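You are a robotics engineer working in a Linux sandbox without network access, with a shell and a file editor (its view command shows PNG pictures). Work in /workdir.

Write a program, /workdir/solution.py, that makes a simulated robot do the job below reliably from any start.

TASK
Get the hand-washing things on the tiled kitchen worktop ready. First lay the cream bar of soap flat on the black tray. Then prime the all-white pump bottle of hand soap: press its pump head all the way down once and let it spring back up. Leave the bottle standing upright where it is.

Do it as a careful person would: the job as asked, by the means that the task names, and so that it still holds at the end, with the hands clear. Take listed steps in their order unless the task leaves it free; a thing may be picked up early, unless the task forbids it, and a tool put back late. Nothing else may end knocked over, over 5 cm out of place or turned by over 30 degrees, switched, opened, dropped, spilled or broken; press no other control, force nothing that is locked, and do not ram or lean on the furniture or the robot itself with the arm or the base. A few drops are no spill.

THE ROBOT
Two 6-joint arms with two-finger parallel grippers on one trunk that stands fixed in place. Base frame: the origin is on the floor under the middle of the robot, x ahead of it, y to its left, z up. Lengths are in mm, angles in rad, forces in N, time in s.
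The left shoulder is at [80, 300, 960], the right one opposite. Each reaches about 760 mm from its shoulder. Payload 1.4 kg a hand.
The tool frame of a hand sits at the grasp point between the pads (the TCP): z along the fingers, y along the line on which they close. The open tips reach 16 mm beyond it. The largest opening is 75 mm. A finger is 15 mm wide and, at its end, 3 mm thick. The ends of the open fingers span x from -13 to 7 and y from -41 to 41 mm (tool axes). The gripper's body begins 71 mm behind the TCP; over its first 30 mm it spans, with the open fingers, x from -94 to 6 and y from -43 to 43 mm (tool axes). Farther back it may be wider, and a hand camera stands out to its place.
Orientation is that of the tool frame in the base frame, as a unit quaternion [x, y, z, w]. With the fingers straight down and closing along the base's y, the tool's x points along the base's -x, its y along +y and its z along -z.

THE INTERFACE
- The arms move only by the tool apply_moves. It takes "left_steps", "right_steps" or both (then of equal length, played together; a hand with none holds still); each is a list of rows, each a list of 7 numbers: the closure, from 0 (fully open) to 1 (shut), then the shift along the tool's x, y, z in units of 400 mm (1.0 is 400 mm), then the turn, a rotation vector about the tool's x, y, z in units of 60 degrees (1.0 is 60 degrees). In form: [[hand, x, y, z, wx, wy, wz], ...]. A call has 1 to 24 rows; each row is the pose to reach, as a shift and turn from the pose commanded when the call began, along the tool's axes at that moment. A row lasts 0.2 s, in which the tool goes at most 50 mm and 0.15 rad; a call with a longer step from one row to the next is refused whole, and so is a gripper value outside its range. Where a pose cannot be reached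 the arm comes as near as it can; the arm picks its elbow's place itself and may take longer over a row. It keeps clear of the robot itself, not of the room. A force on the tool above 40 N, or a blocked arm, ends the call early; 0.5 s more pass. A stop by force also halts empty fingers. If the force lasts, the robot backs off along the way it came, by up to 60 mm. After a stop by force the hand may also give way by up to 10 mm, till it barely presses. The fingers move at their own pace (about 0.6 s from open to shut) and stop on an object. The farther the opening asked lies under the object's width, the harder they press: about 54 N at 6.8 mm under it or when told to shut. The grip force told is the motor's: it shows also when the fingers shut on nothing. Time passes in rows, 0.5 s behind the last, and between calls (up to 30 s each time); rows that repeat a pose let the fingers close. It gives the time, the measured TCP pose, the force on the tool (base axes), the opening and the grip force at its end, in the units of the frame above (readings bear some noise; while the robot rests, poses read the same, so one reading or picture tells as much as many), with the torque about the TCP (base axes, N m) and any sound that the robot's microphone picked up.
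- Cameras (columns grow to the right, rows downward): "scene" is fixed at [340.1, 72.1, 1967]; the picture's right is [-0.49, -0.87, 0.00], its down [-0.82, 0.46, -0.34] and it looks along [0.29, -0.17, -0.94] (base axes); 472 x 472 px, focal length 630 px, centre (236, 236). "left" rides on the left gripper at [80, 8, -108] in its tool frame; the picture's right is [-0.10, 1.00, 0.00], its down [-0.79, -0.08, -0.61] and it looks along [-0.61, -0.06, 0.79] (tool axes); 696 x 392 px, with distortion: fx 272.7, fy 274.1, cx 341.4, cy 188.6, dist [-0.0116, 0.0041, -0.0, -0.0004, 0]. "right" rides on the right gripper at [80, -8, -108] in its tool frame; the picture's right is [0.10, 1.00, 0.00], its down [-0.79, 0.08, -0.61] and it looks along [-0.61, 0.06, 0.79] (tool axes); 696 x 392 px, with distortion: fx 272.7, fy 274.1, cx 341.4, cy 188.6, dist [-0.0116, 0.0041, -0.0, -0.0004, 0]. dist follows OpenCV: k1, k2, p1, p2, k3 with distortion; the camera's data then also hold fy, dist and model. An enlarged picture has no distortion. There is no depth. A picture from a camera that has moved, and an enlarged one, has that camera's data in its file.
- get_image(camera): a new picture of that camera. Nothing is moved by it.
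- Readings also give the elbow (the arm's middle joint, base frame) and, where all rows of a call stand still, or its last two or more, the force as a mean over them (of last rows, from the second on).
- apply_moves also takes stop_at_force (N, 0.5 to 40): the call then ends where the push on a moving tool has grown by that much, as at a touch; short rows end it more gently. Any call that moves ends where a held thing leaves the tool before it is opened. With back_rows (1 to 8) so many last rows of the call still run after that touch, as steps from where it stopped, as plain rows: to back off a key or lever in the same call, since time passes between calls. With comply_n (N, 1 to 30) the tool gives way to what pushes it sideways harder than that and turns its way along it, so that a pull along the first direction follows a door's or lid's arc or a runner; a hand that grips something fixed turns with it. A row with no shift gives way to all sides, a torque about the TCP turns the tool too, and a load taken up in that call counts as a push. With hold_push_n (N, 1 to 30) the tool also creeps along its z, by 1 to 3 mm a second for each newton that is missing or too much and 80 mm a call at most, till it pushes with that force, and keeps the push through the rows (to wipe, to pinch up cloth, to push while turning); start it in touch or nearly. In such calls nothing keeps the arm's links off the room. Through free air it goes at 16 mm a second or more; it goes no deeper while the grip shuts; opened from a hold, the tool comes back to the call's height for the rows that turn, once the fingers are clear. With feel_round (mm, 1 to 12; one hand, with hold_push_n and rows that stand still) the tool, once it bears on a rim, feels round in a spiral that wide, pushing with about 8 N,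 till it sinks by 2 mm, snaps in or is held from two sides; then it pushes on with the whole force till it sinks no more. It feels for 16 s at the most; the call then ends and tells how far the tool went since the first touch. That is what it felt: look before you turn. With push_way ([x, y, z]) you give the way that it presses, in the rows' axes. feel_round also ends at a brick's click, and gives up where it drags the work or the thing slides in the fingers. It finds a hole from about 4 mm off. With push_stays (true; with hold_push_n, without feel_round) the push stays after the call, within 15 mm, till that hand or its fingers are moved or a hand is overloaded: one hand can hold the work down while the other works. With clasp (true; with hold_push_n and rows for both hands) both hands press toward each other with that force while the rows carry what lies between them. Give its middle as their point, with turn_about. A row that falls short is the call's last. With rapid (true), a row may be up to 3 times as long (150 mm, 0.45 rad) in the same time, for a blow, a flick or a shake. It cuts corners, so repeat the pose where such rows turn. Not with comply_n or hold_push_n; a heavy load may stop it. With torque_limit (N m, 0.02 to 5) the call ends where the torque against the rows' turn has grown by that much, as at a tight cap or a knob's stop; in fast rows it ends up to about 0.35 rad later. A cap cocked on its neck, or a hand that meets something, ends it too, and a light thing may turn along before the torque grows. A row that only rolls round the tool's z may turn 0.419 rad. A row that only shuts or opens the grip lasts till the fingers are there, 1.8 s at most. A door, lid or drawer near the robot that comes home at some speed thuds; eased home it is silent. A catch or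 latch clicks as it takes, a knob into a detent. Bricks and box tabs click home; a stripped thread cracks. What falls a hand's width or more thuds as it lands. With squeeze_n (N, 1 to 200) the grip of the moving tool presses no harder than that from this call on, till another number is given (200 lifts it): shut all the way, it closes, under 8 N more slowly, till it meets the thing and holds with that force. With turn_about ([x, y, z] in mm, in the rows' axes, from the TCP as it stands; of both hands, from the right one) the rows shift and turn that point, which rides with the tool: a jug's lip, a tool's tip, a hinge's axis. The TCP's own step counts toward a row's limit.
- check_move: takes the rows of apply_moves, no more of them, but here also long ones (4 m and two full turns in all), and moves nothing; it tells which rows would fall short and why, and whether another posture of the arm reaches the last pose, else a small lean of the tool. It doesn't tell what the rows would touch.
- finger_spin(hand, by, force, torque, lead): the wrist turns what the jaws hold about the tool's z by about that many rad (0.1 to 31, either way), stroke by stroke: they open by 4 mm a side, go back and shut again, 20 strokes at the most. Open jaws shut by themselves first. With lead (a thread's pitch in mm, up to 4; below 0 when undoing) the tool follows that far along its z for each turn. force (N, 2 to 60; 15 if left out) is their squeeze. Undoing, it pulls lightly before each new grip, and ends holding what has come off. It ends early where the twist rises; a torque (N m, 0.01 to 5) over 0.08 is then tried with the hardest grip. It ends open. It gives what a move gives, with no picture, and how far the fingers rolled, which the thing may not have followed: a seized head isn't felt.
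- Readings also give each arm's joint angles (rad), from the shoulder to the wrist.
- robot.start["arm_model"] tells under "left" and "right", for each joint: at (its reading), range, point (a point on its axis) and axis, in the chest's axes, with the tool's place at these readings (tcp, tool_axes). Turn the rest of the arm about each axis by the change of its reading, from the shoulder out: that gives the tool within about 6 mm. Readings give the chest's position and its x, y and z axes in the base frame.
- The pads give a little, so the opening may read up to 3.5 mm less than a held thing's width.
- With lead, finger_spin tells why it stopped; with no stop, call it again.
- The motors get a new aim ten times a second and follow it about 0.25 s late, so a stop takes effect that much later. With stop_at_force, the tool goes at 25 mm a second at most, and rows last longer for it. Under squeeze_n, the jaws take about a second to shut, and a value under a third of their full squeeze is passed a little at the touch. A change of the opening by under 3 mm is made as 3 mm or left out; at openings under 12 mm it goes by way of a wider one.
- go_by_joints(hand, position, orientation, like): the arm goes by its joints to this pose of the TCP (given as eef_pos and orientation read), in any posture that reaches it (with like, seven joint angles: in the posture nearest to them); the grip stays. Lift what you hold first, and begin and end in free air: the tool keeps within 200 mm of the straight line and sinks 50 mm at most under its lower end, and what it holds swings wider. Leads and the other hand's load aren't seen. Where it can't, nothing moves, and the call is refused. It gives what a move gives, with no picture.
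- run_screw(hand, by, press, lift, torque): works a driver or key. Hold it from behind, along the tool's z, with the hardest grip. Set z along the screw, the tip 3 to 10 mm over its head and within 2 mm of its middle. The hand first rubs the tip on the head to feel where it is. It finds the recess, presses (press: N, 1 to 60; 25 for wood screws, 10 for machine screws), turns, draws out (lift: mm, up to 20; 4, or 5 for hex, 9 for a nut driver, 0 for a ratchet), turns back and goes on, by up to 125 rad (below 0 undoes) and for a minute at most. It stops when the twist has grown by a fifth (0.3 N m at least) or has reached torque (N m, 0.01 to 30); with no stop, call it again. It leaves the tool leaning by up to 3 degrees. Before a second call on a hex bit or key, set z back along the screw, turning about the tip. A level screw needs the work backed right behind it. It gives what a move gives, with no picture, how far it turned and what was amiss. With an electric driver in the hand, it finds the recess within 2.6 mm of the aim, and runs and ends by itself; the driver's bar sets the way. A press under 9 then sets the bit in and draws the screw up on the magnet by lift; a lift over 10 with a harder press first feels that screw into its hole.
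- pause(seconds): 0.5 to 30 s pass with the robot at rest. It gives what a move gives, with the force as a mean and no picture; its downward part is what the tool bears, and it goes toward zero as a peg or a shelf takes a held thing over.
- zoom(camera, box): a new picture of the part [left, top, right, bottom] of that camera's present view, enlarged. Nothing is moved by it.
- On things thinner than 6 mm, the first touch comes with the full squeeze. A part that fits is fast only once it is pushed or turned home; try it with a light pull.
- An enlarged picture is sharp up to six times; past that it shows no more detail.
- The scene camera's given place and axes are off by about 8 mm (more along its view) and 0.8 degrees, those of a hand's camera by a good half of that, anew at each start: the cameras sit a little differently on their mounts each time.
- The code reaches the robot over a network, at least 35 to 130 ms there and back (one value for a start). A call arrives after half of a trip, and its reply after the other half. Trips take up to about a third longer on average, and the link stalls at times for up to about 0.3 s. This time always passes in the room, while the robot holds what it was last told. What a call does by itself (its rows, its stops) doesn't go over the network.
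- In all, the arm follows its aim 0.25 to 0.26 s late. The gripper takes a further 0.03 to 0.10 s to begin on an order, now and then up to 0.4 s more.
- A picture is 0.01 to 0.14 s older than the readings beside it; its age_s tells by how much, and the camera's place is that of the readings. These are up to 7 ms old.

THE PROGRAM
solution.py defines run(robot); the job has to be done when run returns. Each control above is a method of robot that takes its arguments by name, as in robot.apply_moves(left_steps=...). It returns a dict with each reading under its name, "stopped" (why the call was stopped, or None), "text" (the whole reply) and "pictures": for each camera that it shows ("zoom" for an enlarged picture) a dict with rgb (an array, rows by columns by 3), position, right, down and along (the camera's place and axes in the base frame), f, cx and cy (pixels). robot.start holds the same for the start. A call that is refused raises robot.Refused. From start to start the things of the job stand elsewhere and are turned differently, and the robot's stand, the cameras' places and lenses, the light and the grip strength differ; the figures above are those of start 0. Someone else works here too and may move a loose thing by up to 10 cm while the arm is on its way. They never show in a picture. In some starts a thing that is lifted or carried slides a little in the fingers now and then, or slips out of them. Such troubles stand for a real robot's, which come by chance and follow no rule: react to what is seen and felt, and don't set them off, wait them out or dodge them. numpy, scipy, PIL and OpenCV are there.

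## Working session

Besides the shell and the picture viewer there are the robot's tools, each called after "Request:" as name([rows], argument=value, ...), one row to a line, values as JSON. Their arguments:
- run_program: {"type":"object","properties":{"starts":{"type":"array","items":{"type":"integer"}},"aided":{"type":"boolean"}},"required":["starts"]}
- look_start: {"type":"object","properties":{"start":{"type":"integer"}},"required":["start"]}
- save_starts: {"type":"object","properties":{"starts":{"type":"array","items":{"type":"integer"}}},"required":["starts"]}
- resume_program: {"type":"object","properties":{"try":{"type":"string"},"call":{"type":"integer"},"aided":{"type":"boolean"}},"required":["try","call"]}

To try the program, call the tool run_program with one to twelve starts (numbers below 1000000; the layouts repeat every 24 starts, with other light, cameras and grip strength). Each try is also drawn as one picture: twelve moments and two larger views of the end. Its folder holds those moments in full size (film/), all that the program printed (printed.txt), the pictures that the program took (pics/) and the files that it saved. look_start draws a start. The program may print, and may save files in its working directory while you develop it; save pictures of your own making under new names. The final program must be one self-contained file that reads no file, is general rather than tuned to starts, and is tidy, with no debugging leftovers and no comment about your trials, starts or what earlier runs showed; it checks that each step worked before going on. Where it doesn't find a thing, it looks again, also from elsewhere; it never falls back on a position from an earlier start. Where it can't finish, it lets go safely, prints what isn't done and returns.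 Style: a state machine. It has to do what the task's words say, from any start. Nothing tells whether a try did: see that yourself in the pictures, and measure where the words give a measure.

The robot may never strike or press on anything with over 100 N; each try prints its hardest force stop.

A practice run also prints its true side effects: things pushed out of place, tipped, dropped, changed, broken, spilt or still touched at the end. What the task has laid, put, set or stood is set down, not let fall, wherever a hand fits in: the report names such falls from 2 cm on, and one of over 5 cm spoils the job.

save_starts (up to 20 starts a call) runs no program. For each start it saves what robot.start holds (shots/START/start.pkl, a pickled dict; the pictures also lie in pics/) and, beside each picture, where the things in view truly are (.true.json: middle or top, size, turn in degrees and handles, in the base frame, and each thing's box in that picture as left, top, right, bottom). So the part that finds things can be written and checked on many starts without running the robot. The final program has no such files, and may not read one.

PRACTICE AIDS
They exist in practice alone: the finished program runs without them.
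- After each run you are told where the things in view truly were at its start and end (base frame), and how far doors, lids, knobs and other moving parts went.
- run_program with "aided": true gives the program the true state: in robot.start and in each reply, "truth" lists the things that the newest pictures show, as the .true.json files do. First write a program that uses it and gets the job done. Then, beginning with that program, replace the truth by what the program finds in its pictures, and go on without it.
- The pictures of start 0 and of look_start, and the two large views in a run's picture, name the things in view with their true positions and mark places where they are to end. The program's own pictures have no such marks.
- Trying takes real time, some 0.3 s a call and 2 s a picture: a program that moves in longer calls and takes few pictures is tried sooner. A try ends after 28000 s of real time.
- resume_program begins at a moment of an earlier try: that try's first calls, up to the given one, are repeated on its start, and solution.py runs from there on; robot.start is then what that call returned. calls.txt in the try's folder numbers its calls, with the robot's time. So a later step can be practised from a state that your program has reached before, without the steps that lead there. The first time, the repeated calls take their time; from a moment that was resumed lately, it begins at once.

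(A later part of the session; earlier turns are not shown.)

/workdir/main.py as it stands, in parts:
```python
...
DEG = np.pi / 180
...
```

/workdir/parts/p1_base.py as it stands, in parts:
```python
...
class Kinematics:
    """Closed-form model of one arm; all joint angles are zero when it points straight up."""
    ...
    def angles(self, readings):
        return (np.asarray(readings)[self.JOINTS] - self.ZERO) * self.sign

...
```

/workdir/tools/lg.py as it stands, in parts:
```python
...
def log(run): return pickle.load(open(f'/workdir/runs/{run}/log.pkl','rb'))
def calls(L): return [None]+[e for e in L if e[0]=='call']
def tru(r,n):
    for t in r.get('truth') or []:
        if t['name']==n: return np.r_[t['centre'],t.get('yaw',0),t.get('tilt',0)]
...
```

```bash
cd /workdir; cat dev.py; cat tools/exp_press.py; cat tools/sol_dev.py; cat tools/blk.py tools/blk2.py tools/lg.py; ls runs/033_start0 runs/033_start0/*/; tail -30 runs/033_start0/trace.txt; tail -12 runs/033_start0/calls.txt | cut -c1-300
```

```text
"""Development wrapper: runs main.py, logs every call and state to files."""
import sys,pickle,time,traceback
import numpy as np
import main
np.set_printoptions(precision=1,suppress=True,linewidth=220)
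LOG=[]; P6=np.array([1,1,1,1/main.DEG,1/main.DEG,1/main.DEG]); D=np.array([1,1,1/main.DEG])
def say(*a):
    with open('trace.txt','a') as f: print(*a,file=f)
class Spy:
    def __init__(s,r): s._r=r; s.start=r.start; s.Refused=r.Refused; s.n=0; s.truth={t['name']:t for t in r.start.get('truth') or []}; s.last=r.start
    def __getattr__(s,k):
        f=getattr(s._r,k)
        def g(**kw):
            r=f(**kw); s.n+=1; s.last=r
            for t in r.get('truth') or []: s.truth[t['name']]=t
            LOG.append(('call',k,kw,r))
            if r.get('stopped'): say('   STOP',s.n,r['stopped'][:110])
            snd=[f'{x}:{r[x]}' for x in r if 'sound' in x or 'hear' in x or 'short' in x]
            if snd: say('   ',s.n,snd)
            return r
        return g
def wrap(cls,name,after):
    f=getattr(cls,name)
    def g(s,*a,**k):
        r=f(s,*a,**k); after(s,r,*a,**k); return r
    g.__name__=name; setattr(cls,name,g)
def tr(spy,n):
    t=spy.truth.get(n); return None if t is None else np.r_[t['centre'],t.get('yaw',0),t.get('tilt',0)]
def install(spy):
    A=main.Arm; J=main.Job
    f0=A.send
    def send(s,aims,**o):
        q0,a0=s.q.copy(),s.aim.copy(); r=f0(s,aims,**o); LOG.append(('send',s.hand,q0,a0,aims,s.q.copy(),r)); return r
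    A.send=send
    f1=A.look
    def look(s,tiles):
        p0=s.pose(); t=time.time(); v,ok=f1(s,tiles); LOG.append(('look',s.hand,s.q.copy(),ok,v.p,v.R,spy.n,s.pose()))
        say('   look',spy.n,s.hand,ok,'pose',s.pose()*P6,'moved',(s.pose()-p0)*P6,'%.1fs'%(time.time()-t)); return v,ok
    A.look=look
    f2=A.picture
    def picture(s):
        v=f2(s); LOG.append(('pic',s.hand,s.q.copy(),v.p,v.R,spy.n,s.pose())); return v
    A.picture=picture
    f3=A.settle
    def settle(s,pose,*a,**k):
        e0=(s.pose()-pose)[:3]; n=spy.n; r=f3(s,pose,*a,**k); say('   settle',spy.n,e0,'->',(s.pose()-pose)*P6,spy.n-n); return r
    A.settle=settle
    wrap(A,'grip',lambda s,r,c,**k: say('   grip',spy.n,s.hand,round(c,2),s.opening))
    for name in STATES:
        def mk(name):
            f=getattr(J,name)
            def g(s):
                t=time.time(); say('>',name,spy.n,s.arm.hand if s.arm else '',(s.hold if name=='pick' else ''),*([np.reshape(s.goal,(-1,6))*P6] if name in('pick','push','put') else [s.goal*P6] if name=='press' else []))
                if s.layout: LOG.append(('state',name,spy.n,main.copy.deepcopy(s.layout),s.goal))
                try: r=f(s)
                except (main.Trouble,spy.Refused) as e: say('  TROUBLE',e); raise
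                if name=='survey':
                    L=s.layout; say('   soap',L.soap*D,'tray',L.tray*D,'bottle',L.bottle*D,'| true',tr(spy,'bar of soap'),tr(spy,'lacquer tray'),tr(spy,'hand soap bottle'),'%.0fs'%(time.time()-t))
                return r
            g.__name__=name; setattr(J,name,g)
        if hasattr(J,name): mk(name)
STATES=['prepare','survey','choose','push','drag','pick','carry','put','press','touch','aim','calibrate','recover','search','give_up']
def run(robot,fn=None):
    spy=Spy(robot); install(spy); LOG.append(('start',robot.start))
    main.say=say
    def note(*a):
        say('   ',spy.n,*[(x*P6 if len(x)==6 else x*D if a[0]!='pump' else x) if isinstance(x,np.ndarray) else round(float(x),2) if isinstance(x,(float,np.floating)) else x for x in a])
    main.note=note
    try: (fn or main.run)(spy)
    except Exception: say(traceback.format_exc()); print(traceback.format_exc()[-400:])
    finally: pickle.dump(LOG,open('log.pkl','wb'))
import sys
sys.path.insert(0,'/workdir')
import dev,pickle,main
from main import *
def exp(robot):
    J=Job(robot); J.prepare(); J.survey(); J.calibrate(); J.aim(); J.touch(); J.press()
def run(robot):
    dev.run(robot,exp)
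import sys
sys.path.insert(0,'/workdir')
import dev
def run(robot):
    dev.run(robot)
import sys,pickle,glob
sys.path.insert(0,'/workdir')
import numpy as np, main
from main import *
np.set_printoptions(precision=3,suppress=True,linewidth=200)
L=pickle.load(open(glob.glob(f'/workdir/runs/{sys.argv[1]}/log.pkl')[0],'rb'))
K={h:Kinematics(L[0][1],h) for h in('left','right')}
t=0
for e in L:
    if e[0]=='call' and 'clock' in e[3]: t0,t,last=t,e[3]['clock'],e
    if e[0]=='send' and len(e[4])>=int(sys.argv[2]):
        _,h,q0,a0,aims,q,st=e
        k=K[h]; lead=k.forward(aims[-1])[0]-k.forward(q)[0]
        if np.linalg.norm(lead)<30: continue
        print('%.1fs'%(t-t0),(st or '')[11:18],'p0',k.forward(q0)[0].round(0),'moved',(k.forward(q)[0]-k.forward(q0)[0]).round(0),'dq',(q-q0)[1:4],'err',(aims[-1]-q)[1:4],lead.round(0),last[3].get(h+'_mean force'),[x for x in last[3]['text'].split('\n') if 'reach' in x or 'short' in x])
import sys,pickle,glob
sys.path.insert(0,'/workdir')
import numpy as np, main
from main import *
np.set_printoptions(precision=3,suppress=True,linewidth=200)
L=pickle.load(open(glob.glob(f'/workdir/runs/{sys.argv[1]}/log.pkl')[0],'rb'))
K={h:Kinematics(L[0][1],h) for h in('left','right')}
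print(K['left'].low,K['left'].high,K['left'].base)
for e in L:
    if e[0]=='call' and 'clock' in e[3]: last=e
    if e[0]=='send' and len(e[4])>=int(sys.argv[2]):
        _,h,q0,a0,aims,q,st=e
        k=K[h]; lead=k.forward(aims[-1])[0]-k.forward(q)[0]
        if np.linalg.norm(lead)<30 or st: continue
        r=last[3]; tau=k.jacobian(q).T@np.r_[r[h+'_force'],1000*np.array(r[h+'_torque'])]/1000
        print('q',q[1:4],'aim',aims[-1][1:4],'K*err',((aims[-1]-q)*STIFFNESS/1000)[1:4],'tau',-tau[1:4],r[h+'_force'])
import sys,pickle,glob; sys.path[:0]=['/workdir','/workdir/tools']
from main import *; from mont import *
np.set_printoptions(precision=1,suppress=True,linewidth=220)
P6=np.array([1,1,1,1/DEG,1/DEG,1/DEG])
def log(run): return pickle.load(open(f'/workdir/runs/{run}/log.pkl','rb'))
def calls(L): return [None]+[e for e in L if e[0]=='call']
def tru(r,n):
    for t in r.get('truth') or []:
        if t['name']==n: return np.r_[t['centre'],t.get('yaw',0),t.get('tilt',0)]
def rgb(C,n): return list(C[n][3]['pictures'].values())[0]['rgb']
runs/033_start0:
calls.txt
film
film.png
log.pkl
pics
printed.txt
solution.py
trace.txt

runs/033_start0/film/:
00_0s.png
01_4s.png
02_12s.png
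03_21s.png
04_27s.png
05_39s.png
06_45s.png
07_57s.png
08_62s.png
09_67s.png
10_78s.png
11_83s.png

runs/033_start0/pics/:
000_left.json
000_left.png
000_right.json
000_right.png
000_scene.json
000_scene.png
003_left.json
003_left.png
005_right.json
005_right.png
006_scene.json
006_scene.png
007_zoom.json
007_zoom.png
008_scene.json
008_scene.png
009_zoom.json
009_zoom.png
010_zoom.json
010_zoom.png
011_zoom.json
011_zoom.png
012_zoom.json
012_zoom.png
013_zoom.json
013_zoom.png
014_zoom.json
014_zoom.png
015_zoom.json
015_zoom.png
016_zoom.json
016_zoom.png
019_left.json
019_left.png
021_left.json
021_left.png
026_zoom.json
026_zoom.png
029_right.json
029_right.png
031_zoom.json
031_zoom.png
033_zoom.json
033_zoom.png
036_right.json
036_right.png
043_zoom.json
043_zoom.png
051_zoom.json
051_zoom.png
052_right.json
052_right.png
056_right.json
056_right.png
064_right.json
064_right.png
068_right.json
068_right.png
071_right.json
071_right.png
   look 20 left True pose [413.7 -49.3 952.1 -44.   23.6   0.7] moved [ 0.   1.3  0.3  0.6 -0.5  0.5] 1.3s
    24 watch [ 1.1 -0.1 -0.1] 0.7 0.97
    24       [ 0.1 -0.  90.2] 0.87 0.64
   look 26 right True pose [534.3   2.5 962.3  31.1  39.7   3. ] moved [-11.1  24.   11.4   1.1   5.2   2.7] 1.5s
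    28 watch [ 1.2 -0.1 -0.2] 0.71 0.93
    28       [-0.   0.   0.3] 0.87 0.64
    30 watch [ 1.3 -0.1 -0.1] 0.73 0.83
    30       [ 0.1 -0.   0.5] 0.87 0.64
   look 32 right True pose [ 556.1 -251.4  949.9    6.    24.9    0.9] moved [-1.5  4.  -1.2  1.1  0.2  1. ] 1.4s
> aim 34  
   grip 35 right 0.89 8.6
    37 watch [ 1.2 -0.1 -0.1] 0.71 0.95
    37       [ 0.2 -0.   0.1] 0.87 0.64
   settle 43 [ 1.1  0.8 -9.1] -> [-0.9 -1.6 -0.2 -0.  -0.3 -0.2] 5
    44 watch [ 1.3 -0.  -0.1] 0.73 0.84
    44       [ 0.  -0.   0.5] 0.86 0.64
    45 pump [ 3.9 -3.6 -6.3] 0.72
   settle 47 [-1.1  0.8 -6.2] -> [ 0.9 -0.3 -0.3 -0.1 -0.5 -0. ] 1
    48 pump [-0.3  0.   2.2] 0.73
   settle 54 [ 0.8  0.8 -5.1] -> [ 0.7 -0.3 -1.5 -0.1 -0.2  0. ] 5
> touch 54 right 
    55 pump [12.1  3.2  8.7] 0.69
    57 touch [-1.6 -0.9  0.5  0.1 -0.2 -0.2] 39.93
    58 pump [12.   2.7  5.8] 0.64
    58 contact [7.0, 1.8, -7.6] [7.0, 0.0, -14.0]
> press 58 right  [29.9  1.9  4.   3.7 90.   0. ]
   STOP 59 stopped in row 13 (right hand): the arm was blocked (hand on something outside); the commanded pose is now the
    59 pressed [0.  1.8 6.5 0.1 3.9 0.3] 19.68 23.03 stopped in row 13 (right hand): the arm was blocked (hand on something outside); the commanded pose is now the measured one
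    60 pump [ 4.4  1.9 -2.1] 0.58
    60 contact [7.0, 2.9, 6.1]
53 64.3 s apply_moves
54 65.5 s apply_moves
55 65.6 s get_image
56 67.2 s apply_moves
57 69.6 s apply_moves
58 69.7 s get_image
59 72.9 s apply_moves
60 73.0 s get_image
61 75.0 s apply_moves
62 78.2 s apply_moves
63 82.0 s apply_moves
64 82.9 s go_by_joints
```

```bash
cd /workdir; cat parts/p2*.py parts/p3*.py
```

```text
# ---------------------------------------------------------------- pictures

def blur(image, sigma):
    return cv2.GaussianBlur(image, (0, 0), sigma)


def sample(image, uv):
    """The image's values at these pixel places."""
    flat = np.reshape(uv, (-1, 2)).astype(np.float32)
    maps = np.resize(flat, (-(-len(flat) // 256), 256, 2))
    values = cv2.remap(image, maps, None, cv2.INTER_LINEAR, borderMode=cv2.BORDER_REPLICATE)
    return values.reshape((-1,) + image.shape[2:])[:len(flat)].reshape(uv.shape[:-1] + image.shape[2:])


class View:
    """A picture with its camera. Its tones are brightness, blueness and redness, as logarithms."""

    def __init__(self, picture):
        r, g, b = np.moveaxis(np.log(picture['rgb'].astype(np.float32) + 12), -1, 0)
        self.tones = np.dstack([(r + g) / 2, b - (r + g) / 2, r - g])
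        self.size = np.array(r.shape[::-1])
        self.p = np.array(picture['position'], float)
        self.R = Rotation.from_matrix(np.c_[picture['right'], picture['down'], picture['along']]).as_matrix()
        self.focal = np.array([picture['f'], picture.get('fy', picture['f'])])
        self.centre = np.array([picture['cx'], picture['cy']]) - 0.5
        self.k1, self.k2 = picture.get('dist', (0, 0))[:2]
        self.hidden = None

    def moved(self, p, R):
        view = copy.copy(self)
        view.p, view.R = p, R
        return view

    def behind(self, balls):
        """The view without what these balls (x, y, z, radius) hide."""
        view = copy.copy(self)
        view.hidden = np.zeros(self.tones.shape[:2], np.float32)
        depths = (balls[:, :3] - self.p) @ self.R[:, 2]
        for (u, v), radius, depth in zip(self.project(balls[:, :3]), balls[:, 3], depths):
            if depth > radius:
                cv2.circle(view.hidden, (round(u), round(v)), round(self.focal[0] * radius / depth), 1, -1)
        return view

    def stretch(self, xy):
        r2 = np.minimum((xy ** 2).sum(-1, keepdims=True), 4)
        return 1 + self.k1 * r2 + self.k2 * r2 ** 2

    def project(self, points):
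        d = (points - self.p) @ self.R
        xy = d[..., :2] / np.maximum(d[..., 2:], 1)
        return xy * self.stretch(xy) * self.focal + self.centre

    def ray(self, uv):
        xy = (uv - self.centre) / self.focal
        xy = xy / self.stretch(xy)
        return np.concatenate([xy, np.ones_like(xy[..., :1])], -1) @ self.R.T

    def shows(self, uv):
        inside = ((uv > 1) & (uv < self.size - 2)).all(-1)
        return inside if self.hidden is None else inside & (sample(self.hidden, uv) == 0)

    def scale(self, point):
        """Pixels to a millimetre at this point."""
        return self.focal[0] / np.linalg.norm(point - self.p)

    def plan(self, points):
        """The tones at these points, and which of them are in view."""
        uv = self.project(points)
        return sample(self.tones, uv), self.shows(uv)


def ground(step, z):
    """A grid over the part of the worktop that matters."""
    x, y = np.meshgrid(np.arange(420, 1080, step), np.arange(-560, 440, step), indexing='ij')
    return np.dstack([x, y, np.full(x.shape, z)])


def stencil(half, corner, yaw, step, grow=0.0):
    """The cells of a plan that a rounded rectangle covers, grown by some millimetres."""
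    n = int((np.hypot(*half) + 30) / step)
    cells = np.dstack(np.meshgrid(*2 * [np.arange(-n, n + 1) * step], indexing='ij'))
    return (outside(local([0, 0, yaw], cells), half, corner) < grow).astype(np.float32)


def mean_under(image, mask):
    return cv2.filter2D(image, -1, mask / mask.sum(), borderType=cv2.BORDER_REPLICATE)


def peaks(scores, points, yaws, count, apart):
    """The best (score, place) pairs in plans of scores, one plan for each yaw."""
    best, which = np.max(scores, 0), np.argmax(scores, 0)
    best[(points[..., 0] < FRONT) | (points[..., 0] > BACK)] = -np.inf
    places = []
    for _ in range(count):
        cell = np.unravel_index(best.argmax(), best.shape)
        places.append((best[cell], np.r_[points[cell][:2], yaws[which[cell]]]))
        best[np.linalg.norm(points - points[cell], axis=-1) < apart] = -np.inf
    return places


# ---------------------------------------------------------------- finding things

def block(half, corner, low, high, bevel):
    """The corner points of an upright block with rounded edges."""
    rings = []
    for angle in np.radians([0, 45, 90]):
        inset, rise = bevel * (1 - np.cos(angle)), bevel * (1 - np.sin(angle))
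        rings += [outline(half - inset, max(corner - inset, 0), z) for z in (low + rise, high - rise)]
    return np.concatenate(rings)


def drum(radius, low, high):
    return np.concatenate([outline(np.full(2, radius), radius, z, steps=6) for z in (low, high)])


SOAP_SHAPE = [block(SOAP_HALF, SOAP_CORNER, 0, SOAP_HEIGHT, 9)]
TRAY_SHAPE = [outline(TRAY_HALF - 0.8, TRAY_CORNER, TRAY_RIM - TOP - 2)]
PUMP_SHAPE = [drum(PUMP_RADIUS, PUMP_HEIGHT - 11, PUMP_HEIGHT), drum(13.5, BOTTLE_HEIGHT + 10, BOTTLE_HEIGHT + 24),
              drum(4, BOTTLE_HEIGHT + 20, PUMP_HEIGHT - 5)]
BOTTLE_SHAPE = [block(BOTTLE_HALF, 7, 0, BOTTLE_HEIGHT, 5), *PUMP_SHAPE[:2]]


def silhouette(view, shape, place, base):
    """Pixels along the outline of a thing made of convex parts, and their outward normals."""
    hulls = []
    for part in shape:
        corners = view.project(placed(place, part) + base * UP).astype(np.float32)
        corners = cv2.convexHull(corners, clockwise=False)[:, 0]
        sides = np.roll(corners, -1, 0) - corners
        lengths = np.linalg.norm(sides, axis=1) + 1e-6
        hulls.append((corners, sides, lengths, sides[:, ::-1] * [1, -1] / lengths[:, None]))
    points, normals = [], []
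    for hull, count in zip(hulls, (96, 32, 32, 32)):
        corners, sides, lengths, outward = hull
        ends = np.cumsum(lengths)
        along = (np.arange(count) + 0.5) / count * ends[-1]
        k = np.searchsorted(ends, along)
        uv = corners[k] + sides[k] * (1 - (ends[k] - along) / lengths[k])[:, None]
        seen = view.shows(uv)
        for other in hulls:
            if other is not hull:
                seen &= ((uv[:, None] - other[0]) * other[3]).sum(-1).max(1) > 0
        points.append(uv[seen])
        normals.append(outward[k][seen])
    return np.concatenate(points), np.concatenate(normals)


def share_in_sight(view, shape, place, base):
    """How much of a thing's outline the view would show."""
    return len(silhouette(view, shape, place, base)[0]) / (64 + 32 * len(shape))


def fit_outline(view, shape, guess, merit, spread, offsets=([0], [0], [0], [0]), gaps=(3.5, 1.2)):
    """The place and base height at which the outline has most merit, and that merit.

    The search begins at the guess (x, y, yaw, base height) with all combinations of the offsets.
    merit(inner, outer) judges the tones at a coarse and then a fine gap to both sides of the outline.
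    """
    spread = np.array(spread, float)
    free = np.flatnonzero(spread)
    scale = view.scale(guess[[0, 1, 3]])
    states = list(guess + np.transpose(combinations(*offsets)))
    for gap, keep, share in zip(gaps, (3, 1), (1.0, 0.3)):
        gap = max(gap * scale, 1.3)
        tones = blur(view.tones, gap / 1.5)

        def loss(step, start):
            state = start.copy()
            state[free] += step * spread[free] * share
            uv, normals = silhouette(view, shape, state[:3], state[3])
            if len(uv) < 20:
                return 0.0
            return -np.mean(merit(sample(tones, uv - gap * normals), sample(tones, uv + gap * normals)))

        simplex = np.vstack([np.zeros(len(free)), np.eye(len(free))])
        fits = []
        for state in sorted(states, key=lambda s: loss(simplex[0], s))[:keep]:
            found = minimize(loss, simplex[0], (state,), 'Nelder-Mead',
                             options=dict(initial_simplex=simplex, xatol=0.06, fatol=1))
            state[free] += found.x * spread[free] * share
            fits.append((found.fun, state))
        least, state = min(fits, key=lambda fit: fit[0])
        states = [state]
    return state[:3], state[3], -least


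def contrast(inner, outer):
    """How clearly two sets of tones differ, from 0 to 1."""
    return np.tanh(np.linalg.norm((inner - outer) * [5, 10, 10], axis=-1))


def tray_places(view):
    """Likely places of the tray: a dark rectangle with a bright surround."""
    points = ground(4.0, TRAY_RIM)
    tones, seen = view.plan(points)
    dark = np.where(seen, tones[..., 0] < np.percentile(tones[seen, 0], 85) - 0.85, 0.5).astype(np.float32)
    yaws = np.arange(0, 180, 4) * DEG
    scores = []
    for yaw in yaws:
        core, inner, outer = (stencil(TRAY_HALF, TRAY_CORNER, yaw, 4.0, grow) for grow in (-25, 0, 20))
        scores.append(mean_under(dark, core) + mean_under(dark, inner - core) - 2 * mean_under(dark, outer - inner))
    return peaks(scores, points, yaws, 2, 80)


def fit_tray(view, guess, rise=0):
    """The tray's place near the guess, the height it seems to stand at, and a merit."""
    return fit_outline(view, TRAY_SHAPE, np.r_[guess, TOP], lambda inner, outer: np.tanh((outer - inner)[:, 0]),
                       (5, 5, 0.04, rise))


def tile_tones(view):
    """The usual brightness of the tiles, their usual blueness and that of the white ones."""
    tones = view.tones[::4, ::4].reshape(-1, 3)
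    tones = tones[tones[:, 0] > np.percentile(tones[:, 0], 92) - 0.3]
    return np.median(tones[:, 0]), np.median(tones[:, 1]), np.percentile(tones[:, 1], 95)


def soap_places(view):
    """Likely places of the soap: a bright patch of one even colour, as yellow as most tiles."""
    bright, usual, _ = tile_tones(view)
    points = ground(2.0, TOP + SOAP_HEIGHT - 5)
    rows, columns = np.nonzero(view.shows(view.project(points)))
    points = points[rows.min():rows.max() + 1, columns.min():columns.max() + 1]
    tones, seen = view.plan(points)
    tones = blur(tones, 0.8)
    yaws = np.arange(0, 180, 15) * DEG
    scores = []
    for yaw in yaws:
        mask = stencil(SOAP_HALF, SOAP_CORNER, yaw, 2.0, -4)
        mean = mean_under(tones, mask)
        spread = np.sqrt(np.maximum(mean_under(tones ** 2, mask) - mean ** 2, 0))
        odd = np.maximum(np.abs(mean[..., 1] - usual + 0.02) - 0.08, 0) + np.maximum(bright - 0.1 - mean[..., 0], 0) / 3
        scores.append(-(spread @ [0.1, 1, 0.5]) - 0.3 * odd - 0.2 * mean_under(1 - seen.astype(np.float32), mask))
    return peaks(scores, points, yaws, 2, 50)


def fit_soap(view, guess, base, shift=5.0):
    """The soap's place near the guess, and a merit: one even colour within a clear outline."""
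    def merit(inner, outer):
        usual = np.median(inner, 0)
        uneven = np.abs(inner[:, 1] - usual[1]) / 0.1 + 3 * np.maximum(usual[0] - inner[:, 0] - 0.3, 0)
        return contrast(inner, outer) - np.tanh(uneven ** 2)

    offsets = np.outer([shift, shift, 0.15], [-1, 0, 1])
    place, _, merit = fit_outline(view, SOAP_SHAPE, np.r_[guess, base], merit, (5, 5, 0.1, 0), (*offsets, [0]))
    top = np.transpose(combinations(np.arange(-28, 29, 4), np.arange(-15, 16, 3), [base + SOAP_HEIGHT - 2]))
    blue = view.plan(placed(place, top))[0][:, 1]
    return place, merit - 10 * np.percentile(np.abs(blue - np.median(blue)), 80)


def bottle_places(view, tray):
    """Likely places of the bottle: a white upright block, looked for on the tray first."""
    bright, _, white = tile_tones(view)
    tones = blur(view.tones, 0.8)
    whiteness = np.exp(-(np.minimum(tones[..., 1] - white + 0.03, 0) / 0.09) ** 2) * (tones[..., 0] > bright - 0.8)
    points = ground(5.0, TRAY_FLOOR)
    ring = level(np.arange(10) * np.pi / 5)
    heights = np.linspace(0, BOTTLE_HEIGHT, 6)[:, None, None] * UP

    def white_at(offsets):
        uv = view.project(points[:, :, None] + offsets.reshape(-1, 3))
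        return (sample(whiteness.astype(np.float32), uv) * view.shows(uv)).mean(-1)

    on_tray = outside(local(tray, points), TRAY_HALF, TRAY_CORNER) < -25
    score = white_at(heights + 20 * ring) - 0.6 * white_at(heights + 48 * ring) + 0.3 * on_tray
    return peaks([score], points, [0.0], 5, 60)


def fit_bottle(view, guess):
    """The bottle's place near the guess, and a merit: whiter or brighter than what lies behind."""
    def merit(inner, outer):
        return np.tanh(np.maximum((inner - outer) @ [1, 4, 0], 0))

    offsets = [-6, 0, 6], [-6, 0, 6], np.arange(0, 90, 15) * DEG, [0]
    place, _, merit = fit_outline(view, BOTTLE_SHAPE, np.r_[guess, TRAY_FLOOR], merit, (5, 5, 0.1, 0), offsets)
    return place, merit


def fit_pump(view, head):
    """The middle of the pump head's top as a hand's camera sees it near the given point, and a merit."""
    def merit(inner, outer):
        hues = inner[..., 1:] - np.median(inner[..., 1:], -2, keepdims=True)
        return contrast(inner, outer) - np.tanh((hues ** 2).sum(-1) / 0.15 ** 2)

    guess = np.r_[head[:2], 0, head[2] - PUMP_HEIGHT]
    uv, normals = silhouette(view, PUMP_SHAPE, guess[:3], guess[3])
    if len(uv) < 40:
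        return head, 0.0
    scale = view.scale(head)
    tones, steps = blur(view.tones, scale), np.arange(-20, 20.1, 1.0) * scale
    shifts = np.transpose(combinations(steps, steps))[:, None]
    merits = merit(sample(tones, uv + shifts - 2 * scale * normals), sample(tones, uv + shifts + 2 * scale * normals))
    ray = view.ray(view.project(head) + shifts[(merits * view.shows(uv + shifts)).mean(1).argmax(), 0])
    guess[[0, 1, 3]] += view.p + ray * np.linalg.norm(head - view.p) / np.linalg.norm(ray) - head
    place, base, merit = fit_outline(view, PUMP_SHAPE, guess, merit, (3, 3, 0, 3), gaps=(1.5, 0.8))
    return np.r_[place[:2], base + PUMP_HEIGHT], merit


class Tiles:
    """The worktop's tile pattern as seen from above; it tells where a hand's camera truly is."""
    STEP = 1.5
    PATCH = 15

    def __init__(self, views):
        self.points = ground(self.STEP, TOP)
        self.pattern = np.zeros(self.points.shape[:2], np.float32)
        self.seen = np.zeros(self.pattern.shape, bool)
        tiled = np.zeros(self.pattern.shape, np.uint8)
        for view in views:
            tones, seen = view.plan(self.points)
            bright, usual, _ = tile_tones(view)
            self.pattern[seen] = self.detail(tones[..., 1], seen)[seen]
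            tiled[seen] = ((tones[..., 0] > bright - 0.5) & (tones[..., 2] < 0.25))[seen]
            self.seen |= seen
        tiled = cv2.morphologyEx(tiled, cv2.MORPH_CLOSE, np.ones((9, 9), np.uint8))
        self.tiled = cv2.morphologyEx(tiled, cv2.MORPH_OPEN, np.ones((15, 15), np.uint8))
        self.room_map = cv2.distanceTransform(self.tiled, cv2.DIST_L2, 5) * self.STEP

    def detail(self, blue, seen):
        weight = seen.astype(np.float32)
        fine, coarse = (blur(blue * weight, size / self.STEP) / np.maximum(blur(weight, size / self.STEP), 1e-3)
                        for size in (1.5, 10))
        return (fine - coarse) * weight

    def room(self, points):
        """How far these points lie inside the tiled top, away from sink, hob, tray and edge."""
        return sample(self.room_map, ((points[..., :2] - self.points[0, 0, :2]) / self.STEP)[..., ::-1])

    def in_sight(self, view, points):
        """Which points of the worktop a hand's camera sees from near and steeply enough."""
        d = points - view.p
        near = np.hypot(d[..., 0], d[..., 1]) < min(330, 5.5 * (view.p[2] - TOP))
        return near & (d @ view.R[:, 2] > 20) & view.shows(view.project(points))

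    def matches(self, view, search):
        """Where patches of the picture fall on the worktop, and where they are in the pattern."""
        half, n = self.PATCH, int(search / self.STEP)
        seen = self.in_sight(view, self.points)
        detail = self.detail(view.plan(self.points)[0][..., 1], seen)
        whole = cv2.blur(seen.astype(np.float32), (2 * half + 1,) * 2, borderType=cv2.BORDER_CONSTANT) > 0.9
        pattern = np.pad(self.pattern, n)
        pairs = []
        for i, j in np.argwhere(whole[::11, ::11]) * 11:
            patch = detail[i - half:i + half + 1, j - half:j + half + 1]
            if patch.shape != (2 * half + 1,) * 2 or patch.std() < 0.008:
                continue
            area = pattern[i - half:i + half + 1 + 2 * n, j - half:j + half + 1 + 2 * n]
            likeness = cv2.matchTemplate(area, patch, cv2.TM_CCOEFF_NORMED)
            a, b = np.unravel_index(likeness.argmax(), likeness.shape)
            if likeness[a, b] > 0.55 and 0 < a < 2 * n and 0 < b < 2 * n:
                before, peak, after = np.transpose([likeness[a - 1:a + 2, b], likeness[a, b - 1:b + 2]])
                shift = np.array([a, b]) - n + 0.5 * (before - after) / np.minimum(before - 2 * peak + after, -1e-6)
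                pairs.append((self.points[i, j], self.points[i, j] + np.r_[shift * self.STEP, 0]))
        return np.reshape(pairs, (-1, 2, 3)).transpose(1, 0, 2)

    @staticmethod
    def resect(view, expected, seen_at, truly_at, tolerance):
        """The view moved so that most patches fall on their places, and how many of them do."""
        rays = (seen_at - view.p) @ view.R
        rng = np.random.default_rng(0)

        def misses(p, R):
            d = rays @ R.T
            return (p + d * (TOP - p[2]) / np.minimum(d[:, 2:], -1e-3) - truly_at)[:, :2]

        agree, pose = np.zeros(len(rays), bool), None
        for _ in range(250 if len(rays) >= 6 else 0):
            k = rng.choice(len(rays), 3, replace=False)
            _, turns, shifts = cv2.solveP3P(truly_at[k] - view.p, rays[k, :2] / rays[k, 2:], np.eye(3), None,
                                            cv2.SOLVEPNP_AP3P)
            for r, t in zip(turns, shifts):
                R = cv2.Rodrigues(r)[0].T
                p = view.p - R @ t.ravel()
                if np.linalg.norm(p - expected.p) < 70 and np.trace(R.T @ expected.R) > 1 + 2 * np.cos(13 * DEG):
                    near = np.linalg.norm(misses(p, R), axis=1) < tolerance
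                    if near.sum() > agree.sum():
                        agree, pose = near, (p, R)
        if agree.sum() < 6:
            return view, 0

        def nudged(v):
            return pose[0] + v[:3], matrix(v[3:] / 150) @ pose[1]

        best = least_squares(lambda v: misses(*nudged(v))[agree].ravel(), np.zeros(6), loss='soft_l1',
                             f_scale=tolerance / 4)
        return view.moved(*nudged(best.x)), agree.sum()

    def locate(self, expected):
        """The view from where it was truly taken, or None if too few tiles are known again."""
        for pitch, rise in (0, 0), (4, 0), (-4, 0), (0, -15), (0, 15), (4, -15), (-4, 15), (8, 0), (-8, 0):
            view = expected.moved(expected.p + rise * UP, expected.R @ turn(0, pitch * DEG))
            for search, tolerance in (50, 5), (14, 3), (6, 1.5):
                seen_at, truly_at = self.matches(view, search)
                view, count = self.resect(view, expected, seen_at, truly_at, tolerance)
                if not count:
                    break
            if count >= max(20, 0.5 * len(seen_at)):
                return view
        return None


FINGER_EDGE = np.array([[7, 45.7, -18.7], [7, 42.4, -4.7], [7, 39.5, 12.5], [5, 38.8, 16], [1, 37.2, 15.7],
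                        [-9.5, 37.4, 10.3], [-29, 37.8, -12.7]])


def finger_offset(views):
    """How far the open fingers seem to lie from their place, in views given in the tool frame."""
    steps = np.r_[np.arange(0.1, 2, 0.15), np.arange(2.25, 4, 0.3), np.arange(4.2, 6, 0.12)]
    edge, ahead = (np.transpose([np.interp(steps + lead, range(len(FINGER_EDGE)), c) for c in FINGER_EDGE.T])
                   for lead in (0, 0.02))
    edge, ahead = (np.stack([points, points * [1, -1, 1]]) for points in (edge, ahead))
    along = views[0].project(ahead) - views[0].project(edge)
    normals = along[..., ::-1] * [1, -1] / np.linalg.norm(along, axis=-1, keepdims=True)
    tones = [blur(view.tones, 0.8) for view in views]

    def merit(offsets, gap):
        uv = views[0].project(edge + offsets[..., None, None, :])
        return np.mean([contrast(sample(t, uv - gap * normals) / 3, sample(t, uv + gap * normals) / 3).mean((-1, -2))
                        for t in tones], 0)

    across = np.arange(-14, 14.1, 1.0)
    offsets = np.transpose(combinations(across, across, np.arange(-15, 16, 3.0))) @ views[0].R.T
    best = offsets[merit(offsets, 1.8).argmax()]
    found = minimize(lambda offset: -merit(offset, 1.0), best, method='Nelder-Mead',
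                     options=dict(initial_simplex=best + np.eye(4, 3), xatol=0.1, fatol=1))
    return found.x, -found.fun
```

```bash
cd /workdir/tools; cat mont.py; cat ../runs/033_start0/printed.txt; tail -12 ../runs/033_start14/trace.txt; cat > a_.py <<'E'
from lg import *
for run in ('033_start0','033_start14','033_start22','033_start3'):
    L=log(run); C=calls(L)
    print(run)
    K=Kinematics(L[0][1],'right')
    for n in range(len(C)-10,len(C)):
        _,k,kw,r=C[n]
        s=f'{n} {k} '
        if 'clock' in r: s+=f"t={r['clock']:.1f} p={r['right_eef_pos']} F={r['right_force']} q={np.round(K.angles(r['right_joint angles'])/DEG,1)}"
        s+=f" bottle={tru(r,'hand soap bottle')}"
        print(s, (r.get('stopped') or '')[:30], [x for x in r['text'].split('\n') if 'ound' in x or 'hear' in x])
E
python3 a_.py
```

```text
import pickle,sys,numpy as np,cv2
def mont(ims,cols,labels=None):
    h=max(i.shape[0] for i in ims); w=max(i.shape[1] for i in ims)
    rows=(len(ims)+cols-1)//cols
    M=np.zeros((rows*h,cols*w,3),np.uint8)
    for k,i in enumerate(ims):
        i=np.ascontiguousarray(i).copy()
        if labels: cv2.putText(i,str(labels[k]),(4,18),0,0.6,(255,0,255),2)
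        M[k//cols*h:k//cols*h+i.shape[0],k%cols*w:k%cols*w+i.shape[1]]=i
    return M
def save(n,rgb): cv2.imwrite(n,cv2.cvtColor(rgb,cv2.COLOR_RGB2BGR))
    40 pump [-0.2 -3.  -0.1] 0.65
   settle 41 [-0.8  0.8 -2.6] -> [-0.8  0.8 -2.6  0.1 -0.2 -0.3] 0
> touch 41 right 
    42 pump [10.1  1.6  3.7] 0.56
    44 touch [ 0.2  0.4 -3.6 -0.2  0.  -0.1] 32.36
    45 pump [6.7 0.5 1.1] 0.67
    45 contact [7.0, 0.9, -10.2] [7.0, -0.0, -10.0]
> press 45 right  [ 25.2  -6.4   4.  -14.2  90.    0. ]
   STOP 46 stopped in row 13 (right hand): the arm was blocked (hand on something outside); the commanded pose is now the
    46 pressed [-0.8  4.6 12.9  0.4  4.2  3.9] 22.3 26.09 stopped in row 13 (right hand): the arm was blocked (hand on something outside); the commanded pose is now the measured one
    47 pump [6.4 0.9 8.4] 0.56
    47 contact [7.0, -0.9, 0.2]
033_start0
55 get_image  bottle=[ 732. -154.  957.   -3.    0.]  []
56 apply_moves t=67.2 p=[763.0, -155.0, 1044.8] F=[1.9, 0.7, -0.3] q=[ 14.4  53.6  52.  -10.8  11.3  -1.9] bottle=[ 732. -154.  957.   -3.    0.]  []
57 apply_moves t=69.6 p=[761.4, -157.0, 1037.1] F=[0.6, -0.4, 3.3] q=[ 14.2  53.3  53.7 -11.6  11.2  -2. ] bottle=[ 732. -154.  957.   -4.    0.]  []
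58 get_image  bottle=[ 732. -154.  957.   -4.    0.]  []
59 apply_moves t=72.9 p=[763.0, -155.7, 1043.7] F=[-12.2, -3.5, 1.0] q=[ 14.4  52.8  57.  -18.4  11.3  -2.4] bottle=[ 732. -154.  957.   -4.    0.] stopped in row 13 (right hand) []
60 get_image  bottle=[ 731. -154.  957.   -4.    0.]  []
61 apply_moves t=75.0 p=[760.8, -158.3, 1039.6] F=[-8.3, -1.5, -0.7] q=[14.1 54.8 46.5 -1.8 11.  -1.9] bottle=[ 732. -154.  957.   -4.    0.]  []
62 apply_moves t=78.2 p=[671.8, -159.4, 1048.0] F=[5.0, 0.2, 0.9] q=[ 16.6  31.2  83.4 -13.   13.7  -1.4] bottle=[ 578. -136.  914.  178.  100.]  []
63 apply_moves t=82.0 p=[369.3, -368.9, 1015.0] F=[3.2, -0.3, 0.9] q=[-10.5  -3.2 100.7  57.7   3.2  -3. ] bottle=[ 578. -136.  914.  178.  100.]  []
64 go_by_joints t=82.9 p=[370.0, -357.0, 1001.1] F=[3.2, -0.5, 2.2] q=[-10.2 -12.8 115.3  42.6   0.3  -0.3] bottle=[ 578. -136.  914.  178.  100.]  []
033_start14
42 get_image  bottle=[ 748. -108.  957. -100.    0.]  []
43 apply_moves t=51.7 p=[735.3, -106.4, 1100.3] F=[0.3, 0.3, 2.2] q=[ 24.8  55.8  44.6 -16.5  40.5   0.1] bottle=[ 748. -108.  957. -100.    0.]  []
44 apply_moves t=53.5 p=[736.0, -105.2, 1095.6] F=[7.6, 3.6, 3.5] q=[ 24.9  56.   46.1 -19.   40.8   0.1] bottle=[ 749. -108.  957. -100.    0.]  []
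45 get_image  bottle=[ 749. -108.  957. -100.    0.]  []
46 apply_moves t=56.9 p=[733.1, -102.7, 1107.5] F=[-10.6, -3.2, 1.8] q=[ 25.2  54.7  50.2 -27.2  40.6   0.6] bottle=[ 748. -108.  957. -100.    0.] stopped in row 13 (right hand) []
47 get_image  bottle=[ 748. -108.  957. -100.    0.]  []
48 apply_moves t=59.5 p=[739.8, -102.8, 1097.6] F=[-10.5, -5.5, 0.2] q=[24.9 59.1 37.  -9.7 40.5  0.8] bottle=[ 747. -108.  957.  -99.    1.]  []
49 apply_moves t=63.5 p=[646.1, -75.7, 1091.4] F=[5.4, 3.1, 1.2] q=[ 32.3  37.6  71.8 -16.5  48.3   2.1] bottle=[ 651.  -92.  924. -100.   79.]  []
50 apply_moves t=67.8 p=[369.4, -356.4, 1037.2] F=[4.7, -0.5, 3.6] q=[ -7.  -12.9 107.5  49.7   6.6   0.7] bottle=[ 651.  -92.  924. -100.   79.]  []
51 go_by_joints t=68.7 p=[369.5, -354.4, 1002.9] F=[4.5, 0.6, 2.9] q=[ -9.7 -13.2 115.2  42.9   0.5   0.2] bottle=[ 651.  -92.  924. -100.   79.]  []
033_start22
41 get_image  bottle=[ 806. -185.  957. -166.    0.]  []
42 apply_moves t=52.5 p=[795.8, -180.7, 1082.1] F=[3.8, 0.9, 2.0] q=[  9.7  60.4  41.6 -18.7   3.5   4.5] bottle=[ 806. -185.  957. -166.    0.]  []
43 apply_moves t=54.4 p=[795.4, -180.5, 1078.1] F=[4.7, 1.0, 3.1] q=[  9.8  60.1  43.4 -20.6   3.4   4.3] bottle=[ 806. -185.  957. -166.    0.]  []
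44 get_image  bottle=[ 806. -185.  957. -166.    0.]  []
45 apply_moves t=59.9 p=[794.1, -180.0, 1078.4] F=[-10.6, -1.9, 0.8] q=[  9.8  59.7  44.3 -20.9   3.4   4.1] bottle=[ 805. -185.  957. -166.    0.]  []
46 get_image  bottle=[ 805. -185.  957. -166.    0.]  []
47 apply_moves t=62.9 p=[795.1, -178.9, 1091.9] F=[-6.6, -1.8, -1.2] q=[  9.9  60.6  38.7 -15.7   3.4   4.2] bottle=[ 806. -185.  957. -166.    0.]  []
48 apply_moves t=67.6 p=[685.6, -196.7, 1091.8] F=[3.8, 2.0, -1.2] q=[ 10.   30.   93.  -40.1   3.4   4.4] bottle=[ 806. -185.  957. -166.    0.]  []
49 apply_moves t=71.2 p=[378.2, -335.1, 1010.1] F=[3.3, 1.5, 1.1] q=[ -4.8 -14.8 116.3  40.    5.1   8. ] bottle=None  []
50 go_by_joints t=72.1 p=[368.3, -353.9, 1000.7] F=[0.8, 1.7, 1.1] q=[ -9.7 -13.7 116.3  42.    0.5   0.5] bottle=None  []
033_start3
54 get_image  bottle=[ 647. -263.  957.  171.    0.]  []
55 apply_moves t=68.1 p=[667.6, -274.9, 1057.8] F=[0.8, 1.2, 2.9] q=[ 15.4  37.8  77.6 -19.8  56.1   3.1] bottle=[ 647. -263.  957.  171.    0.]  []
56 apply_moves t=69.7 p=[666.3, -274.1, 1052.8] F=[1.4, -0.6, 3.4] q=[ 15.5  37.8  78.5 -20.4  56.1   3.2] bottle=[ 647. -263.  957.  171.    0.]  []
57 get_image  bottle=[ 647. -263.  957.  171.    0.]  []
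58 apply_moves t=75.4 p=[666.8, -273.7, 1052.0] F=[-1.7, -0.4, 1.6] q=[ 15.5  37.9  79.4 -22.6  56.2   2.9] bottle=[ 647. -263.  957.  171.    0.]  []
59 get_image  bottle=[ 647. -263.  957.  171.    0.]  []
60 apply_moves t=78.2 p=[666.5, -273.1, 1069.5] F=[-1.1, -0.4, -2.8] q=[ 15.6  37.1  75.9 -17.1  56.2   3. ] bottle=[ 647. -263.  957.  171.    0.]  []
61 apply_moves t=80.8 p=[589.1, -203.3, 1079.6] F=[4.3, 2.8, 0.8] q=[ 26.7  25.7  91.  -19.5  67.2   5.3] bottle=[ 647. -263.  957.  171.    0.]  []
62 apply_moves t=84.5 p=[378.4, -351.8, 996.4] F=[-2.4, 1.8, -1.0] q=[ -9.6  -9.9 113.4  43.1  -0.7   0.3] bottle=[ 647. -263.  957.  171.    0.]  []
63 go_by_joints t=85.3 p=[370.3, -353.4, 999.5] F=[2.7, 0.1, 1.8] q=[ -9.9 -12.8 115.5  42.5  -0.3   0.2] bottle=[ 647. -263.  957.  171.    0.]  []
```

View /workdir/runs/033_start0/film.png

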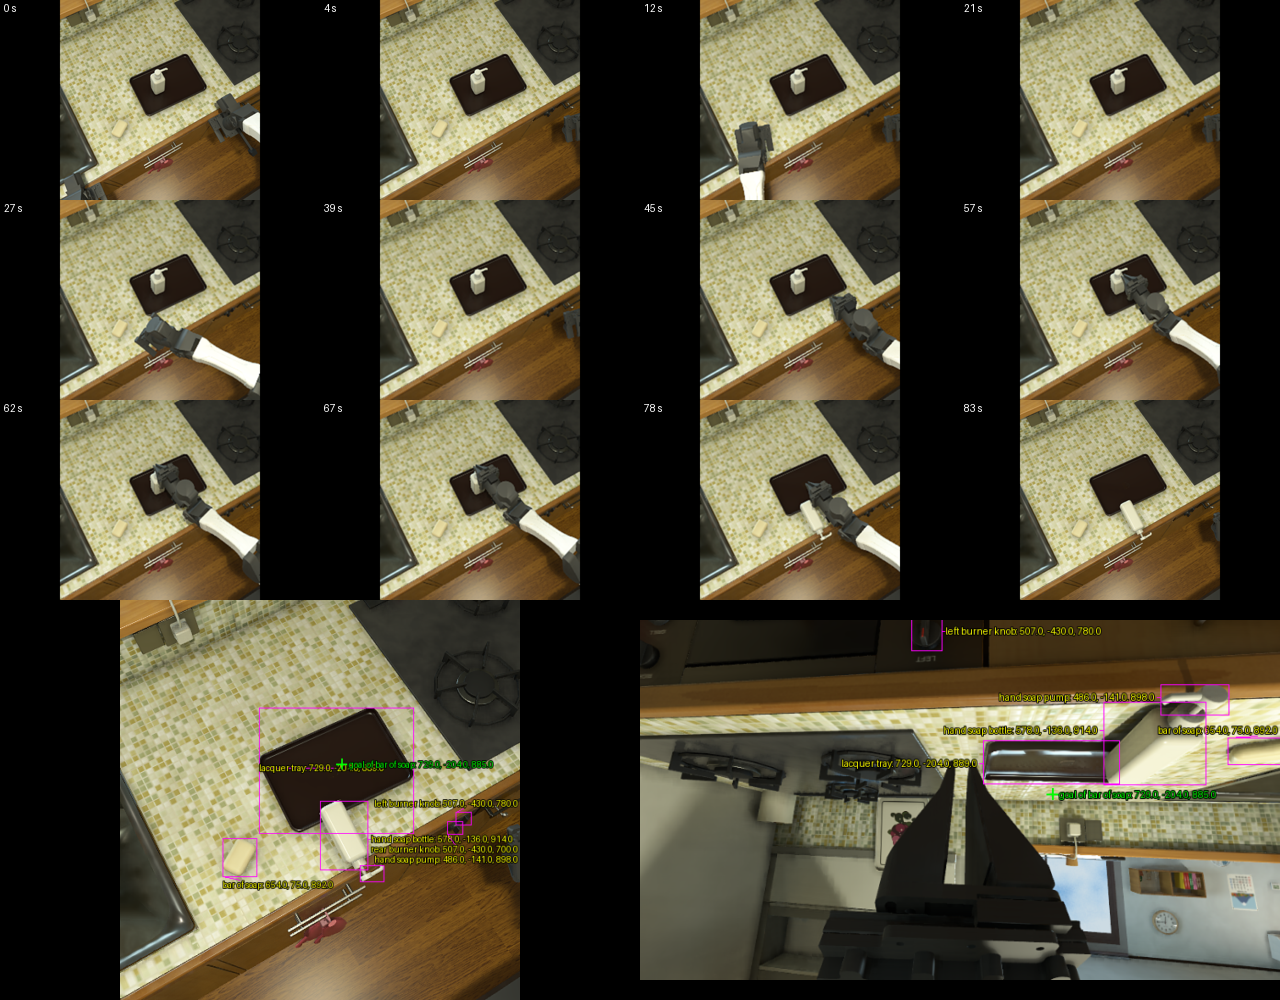

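```bash
cd /workdir; ls runs; grep -l "hold_push_n" runs/*/solution.py xp.py tools/*.py; grep -n "hold_push_n" -r runs/*/solution.py xp.py | cut -c1-260 | head -20; cat tools/presstest.py
```

```text
003_start0
004_start0
005_start0
006_start0
007_start0
007_start17
007_start22
008_start0
009_start0
010_start0
011_start0
012_start0
013_start0
013_start1
013_start10
013_start11
013_start2
013_start3
013_start4
013_start5
013_start6
013_start7
013_start8
013_start9
014_start12
014_start13
014_start14
014_start15
014_start16
014_start17
014_start18
014_start19
014_start20
014_start21
014_start22
014_start23
015_start0
015_start2
016_start0
017_start0
017_start3
018_start0
018_start2
018_start3
019_start0
019_start2
020_start0
021_start0
022_start0
022_start2
022_start22
022_start5
023_start0
024_start0
025_start0
026_start0
027_start2
028_start2
029_start22
029_start3
030_start22
030_start3
031_start2
031_start26
031_start27
031_start3
031_start50
031_start51
031_start74
031_start75
032_start3
033_start0
033_start14
033_start22
033_start3
runs/008_start0/solution.py
runs/011_start0/solution.py
runs/026_start0/solution.py
runs/008_start0/solution.py:18:        r=x.shift(h,[0,0,0],hold=9,hold_push_n=22,push_way=(x.pose(h)[1].T@[0,0,-1]).tolist()); x.img(h); say('   pump',truth(x.last,'hand soap pump')['now'],truth(x.last,'hand soap bottle')['tilt'],r[h+'_torque'],r[h+'_joint ang
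runs/011_start0/solution.py:19:    rep(x.up('T1',robot.apply_moves(right_steps=pressrows(x,h,F,drop=np.minimum(13,np.array(F))),hold_push_n=18,push_way=way,push_stays=True),h))
runs/011_start0/solution.py:22:    rep(x.up('T2',robot.apply_moves(right_steps=[[1,0,0,0,0,0,0]]*15,hold_push_n=18,push_way=way,push_stays=True),h))
runs/026_start0/solution.py:18:        st=arm.send(aims,hold_push_n=F,push_way=way,**opt); show(f'hold {F} {opt}')
from plantest import *
for s in range(24):
    arms,tiles,L=setup(s); head=np.r_[L.bottle[:2],HEAD]; out=f'{s} r{arms[1].kinematics.distance(head):.0f}'
    for a in arms:
        p,c=plan_press(a,L,head)
        if p is None: continue
        q=a.joints(p); pp,R=tool_frame(p); con=R.T@(head-pp)
        out+=f' | {a.hand} cost {c:.1f} swing {(p[3]-a.kinematics.bearing(head))/DEG:.0f} tilt {p[4]/DEG:.0f} beyond {16-con[2]:.0f} F {press_force(a,q,con):.1f} bend {(q[2]-Kinematics.STRAIGHT)/DEG:.0f} q {q/DEG}'
    print(out)
```

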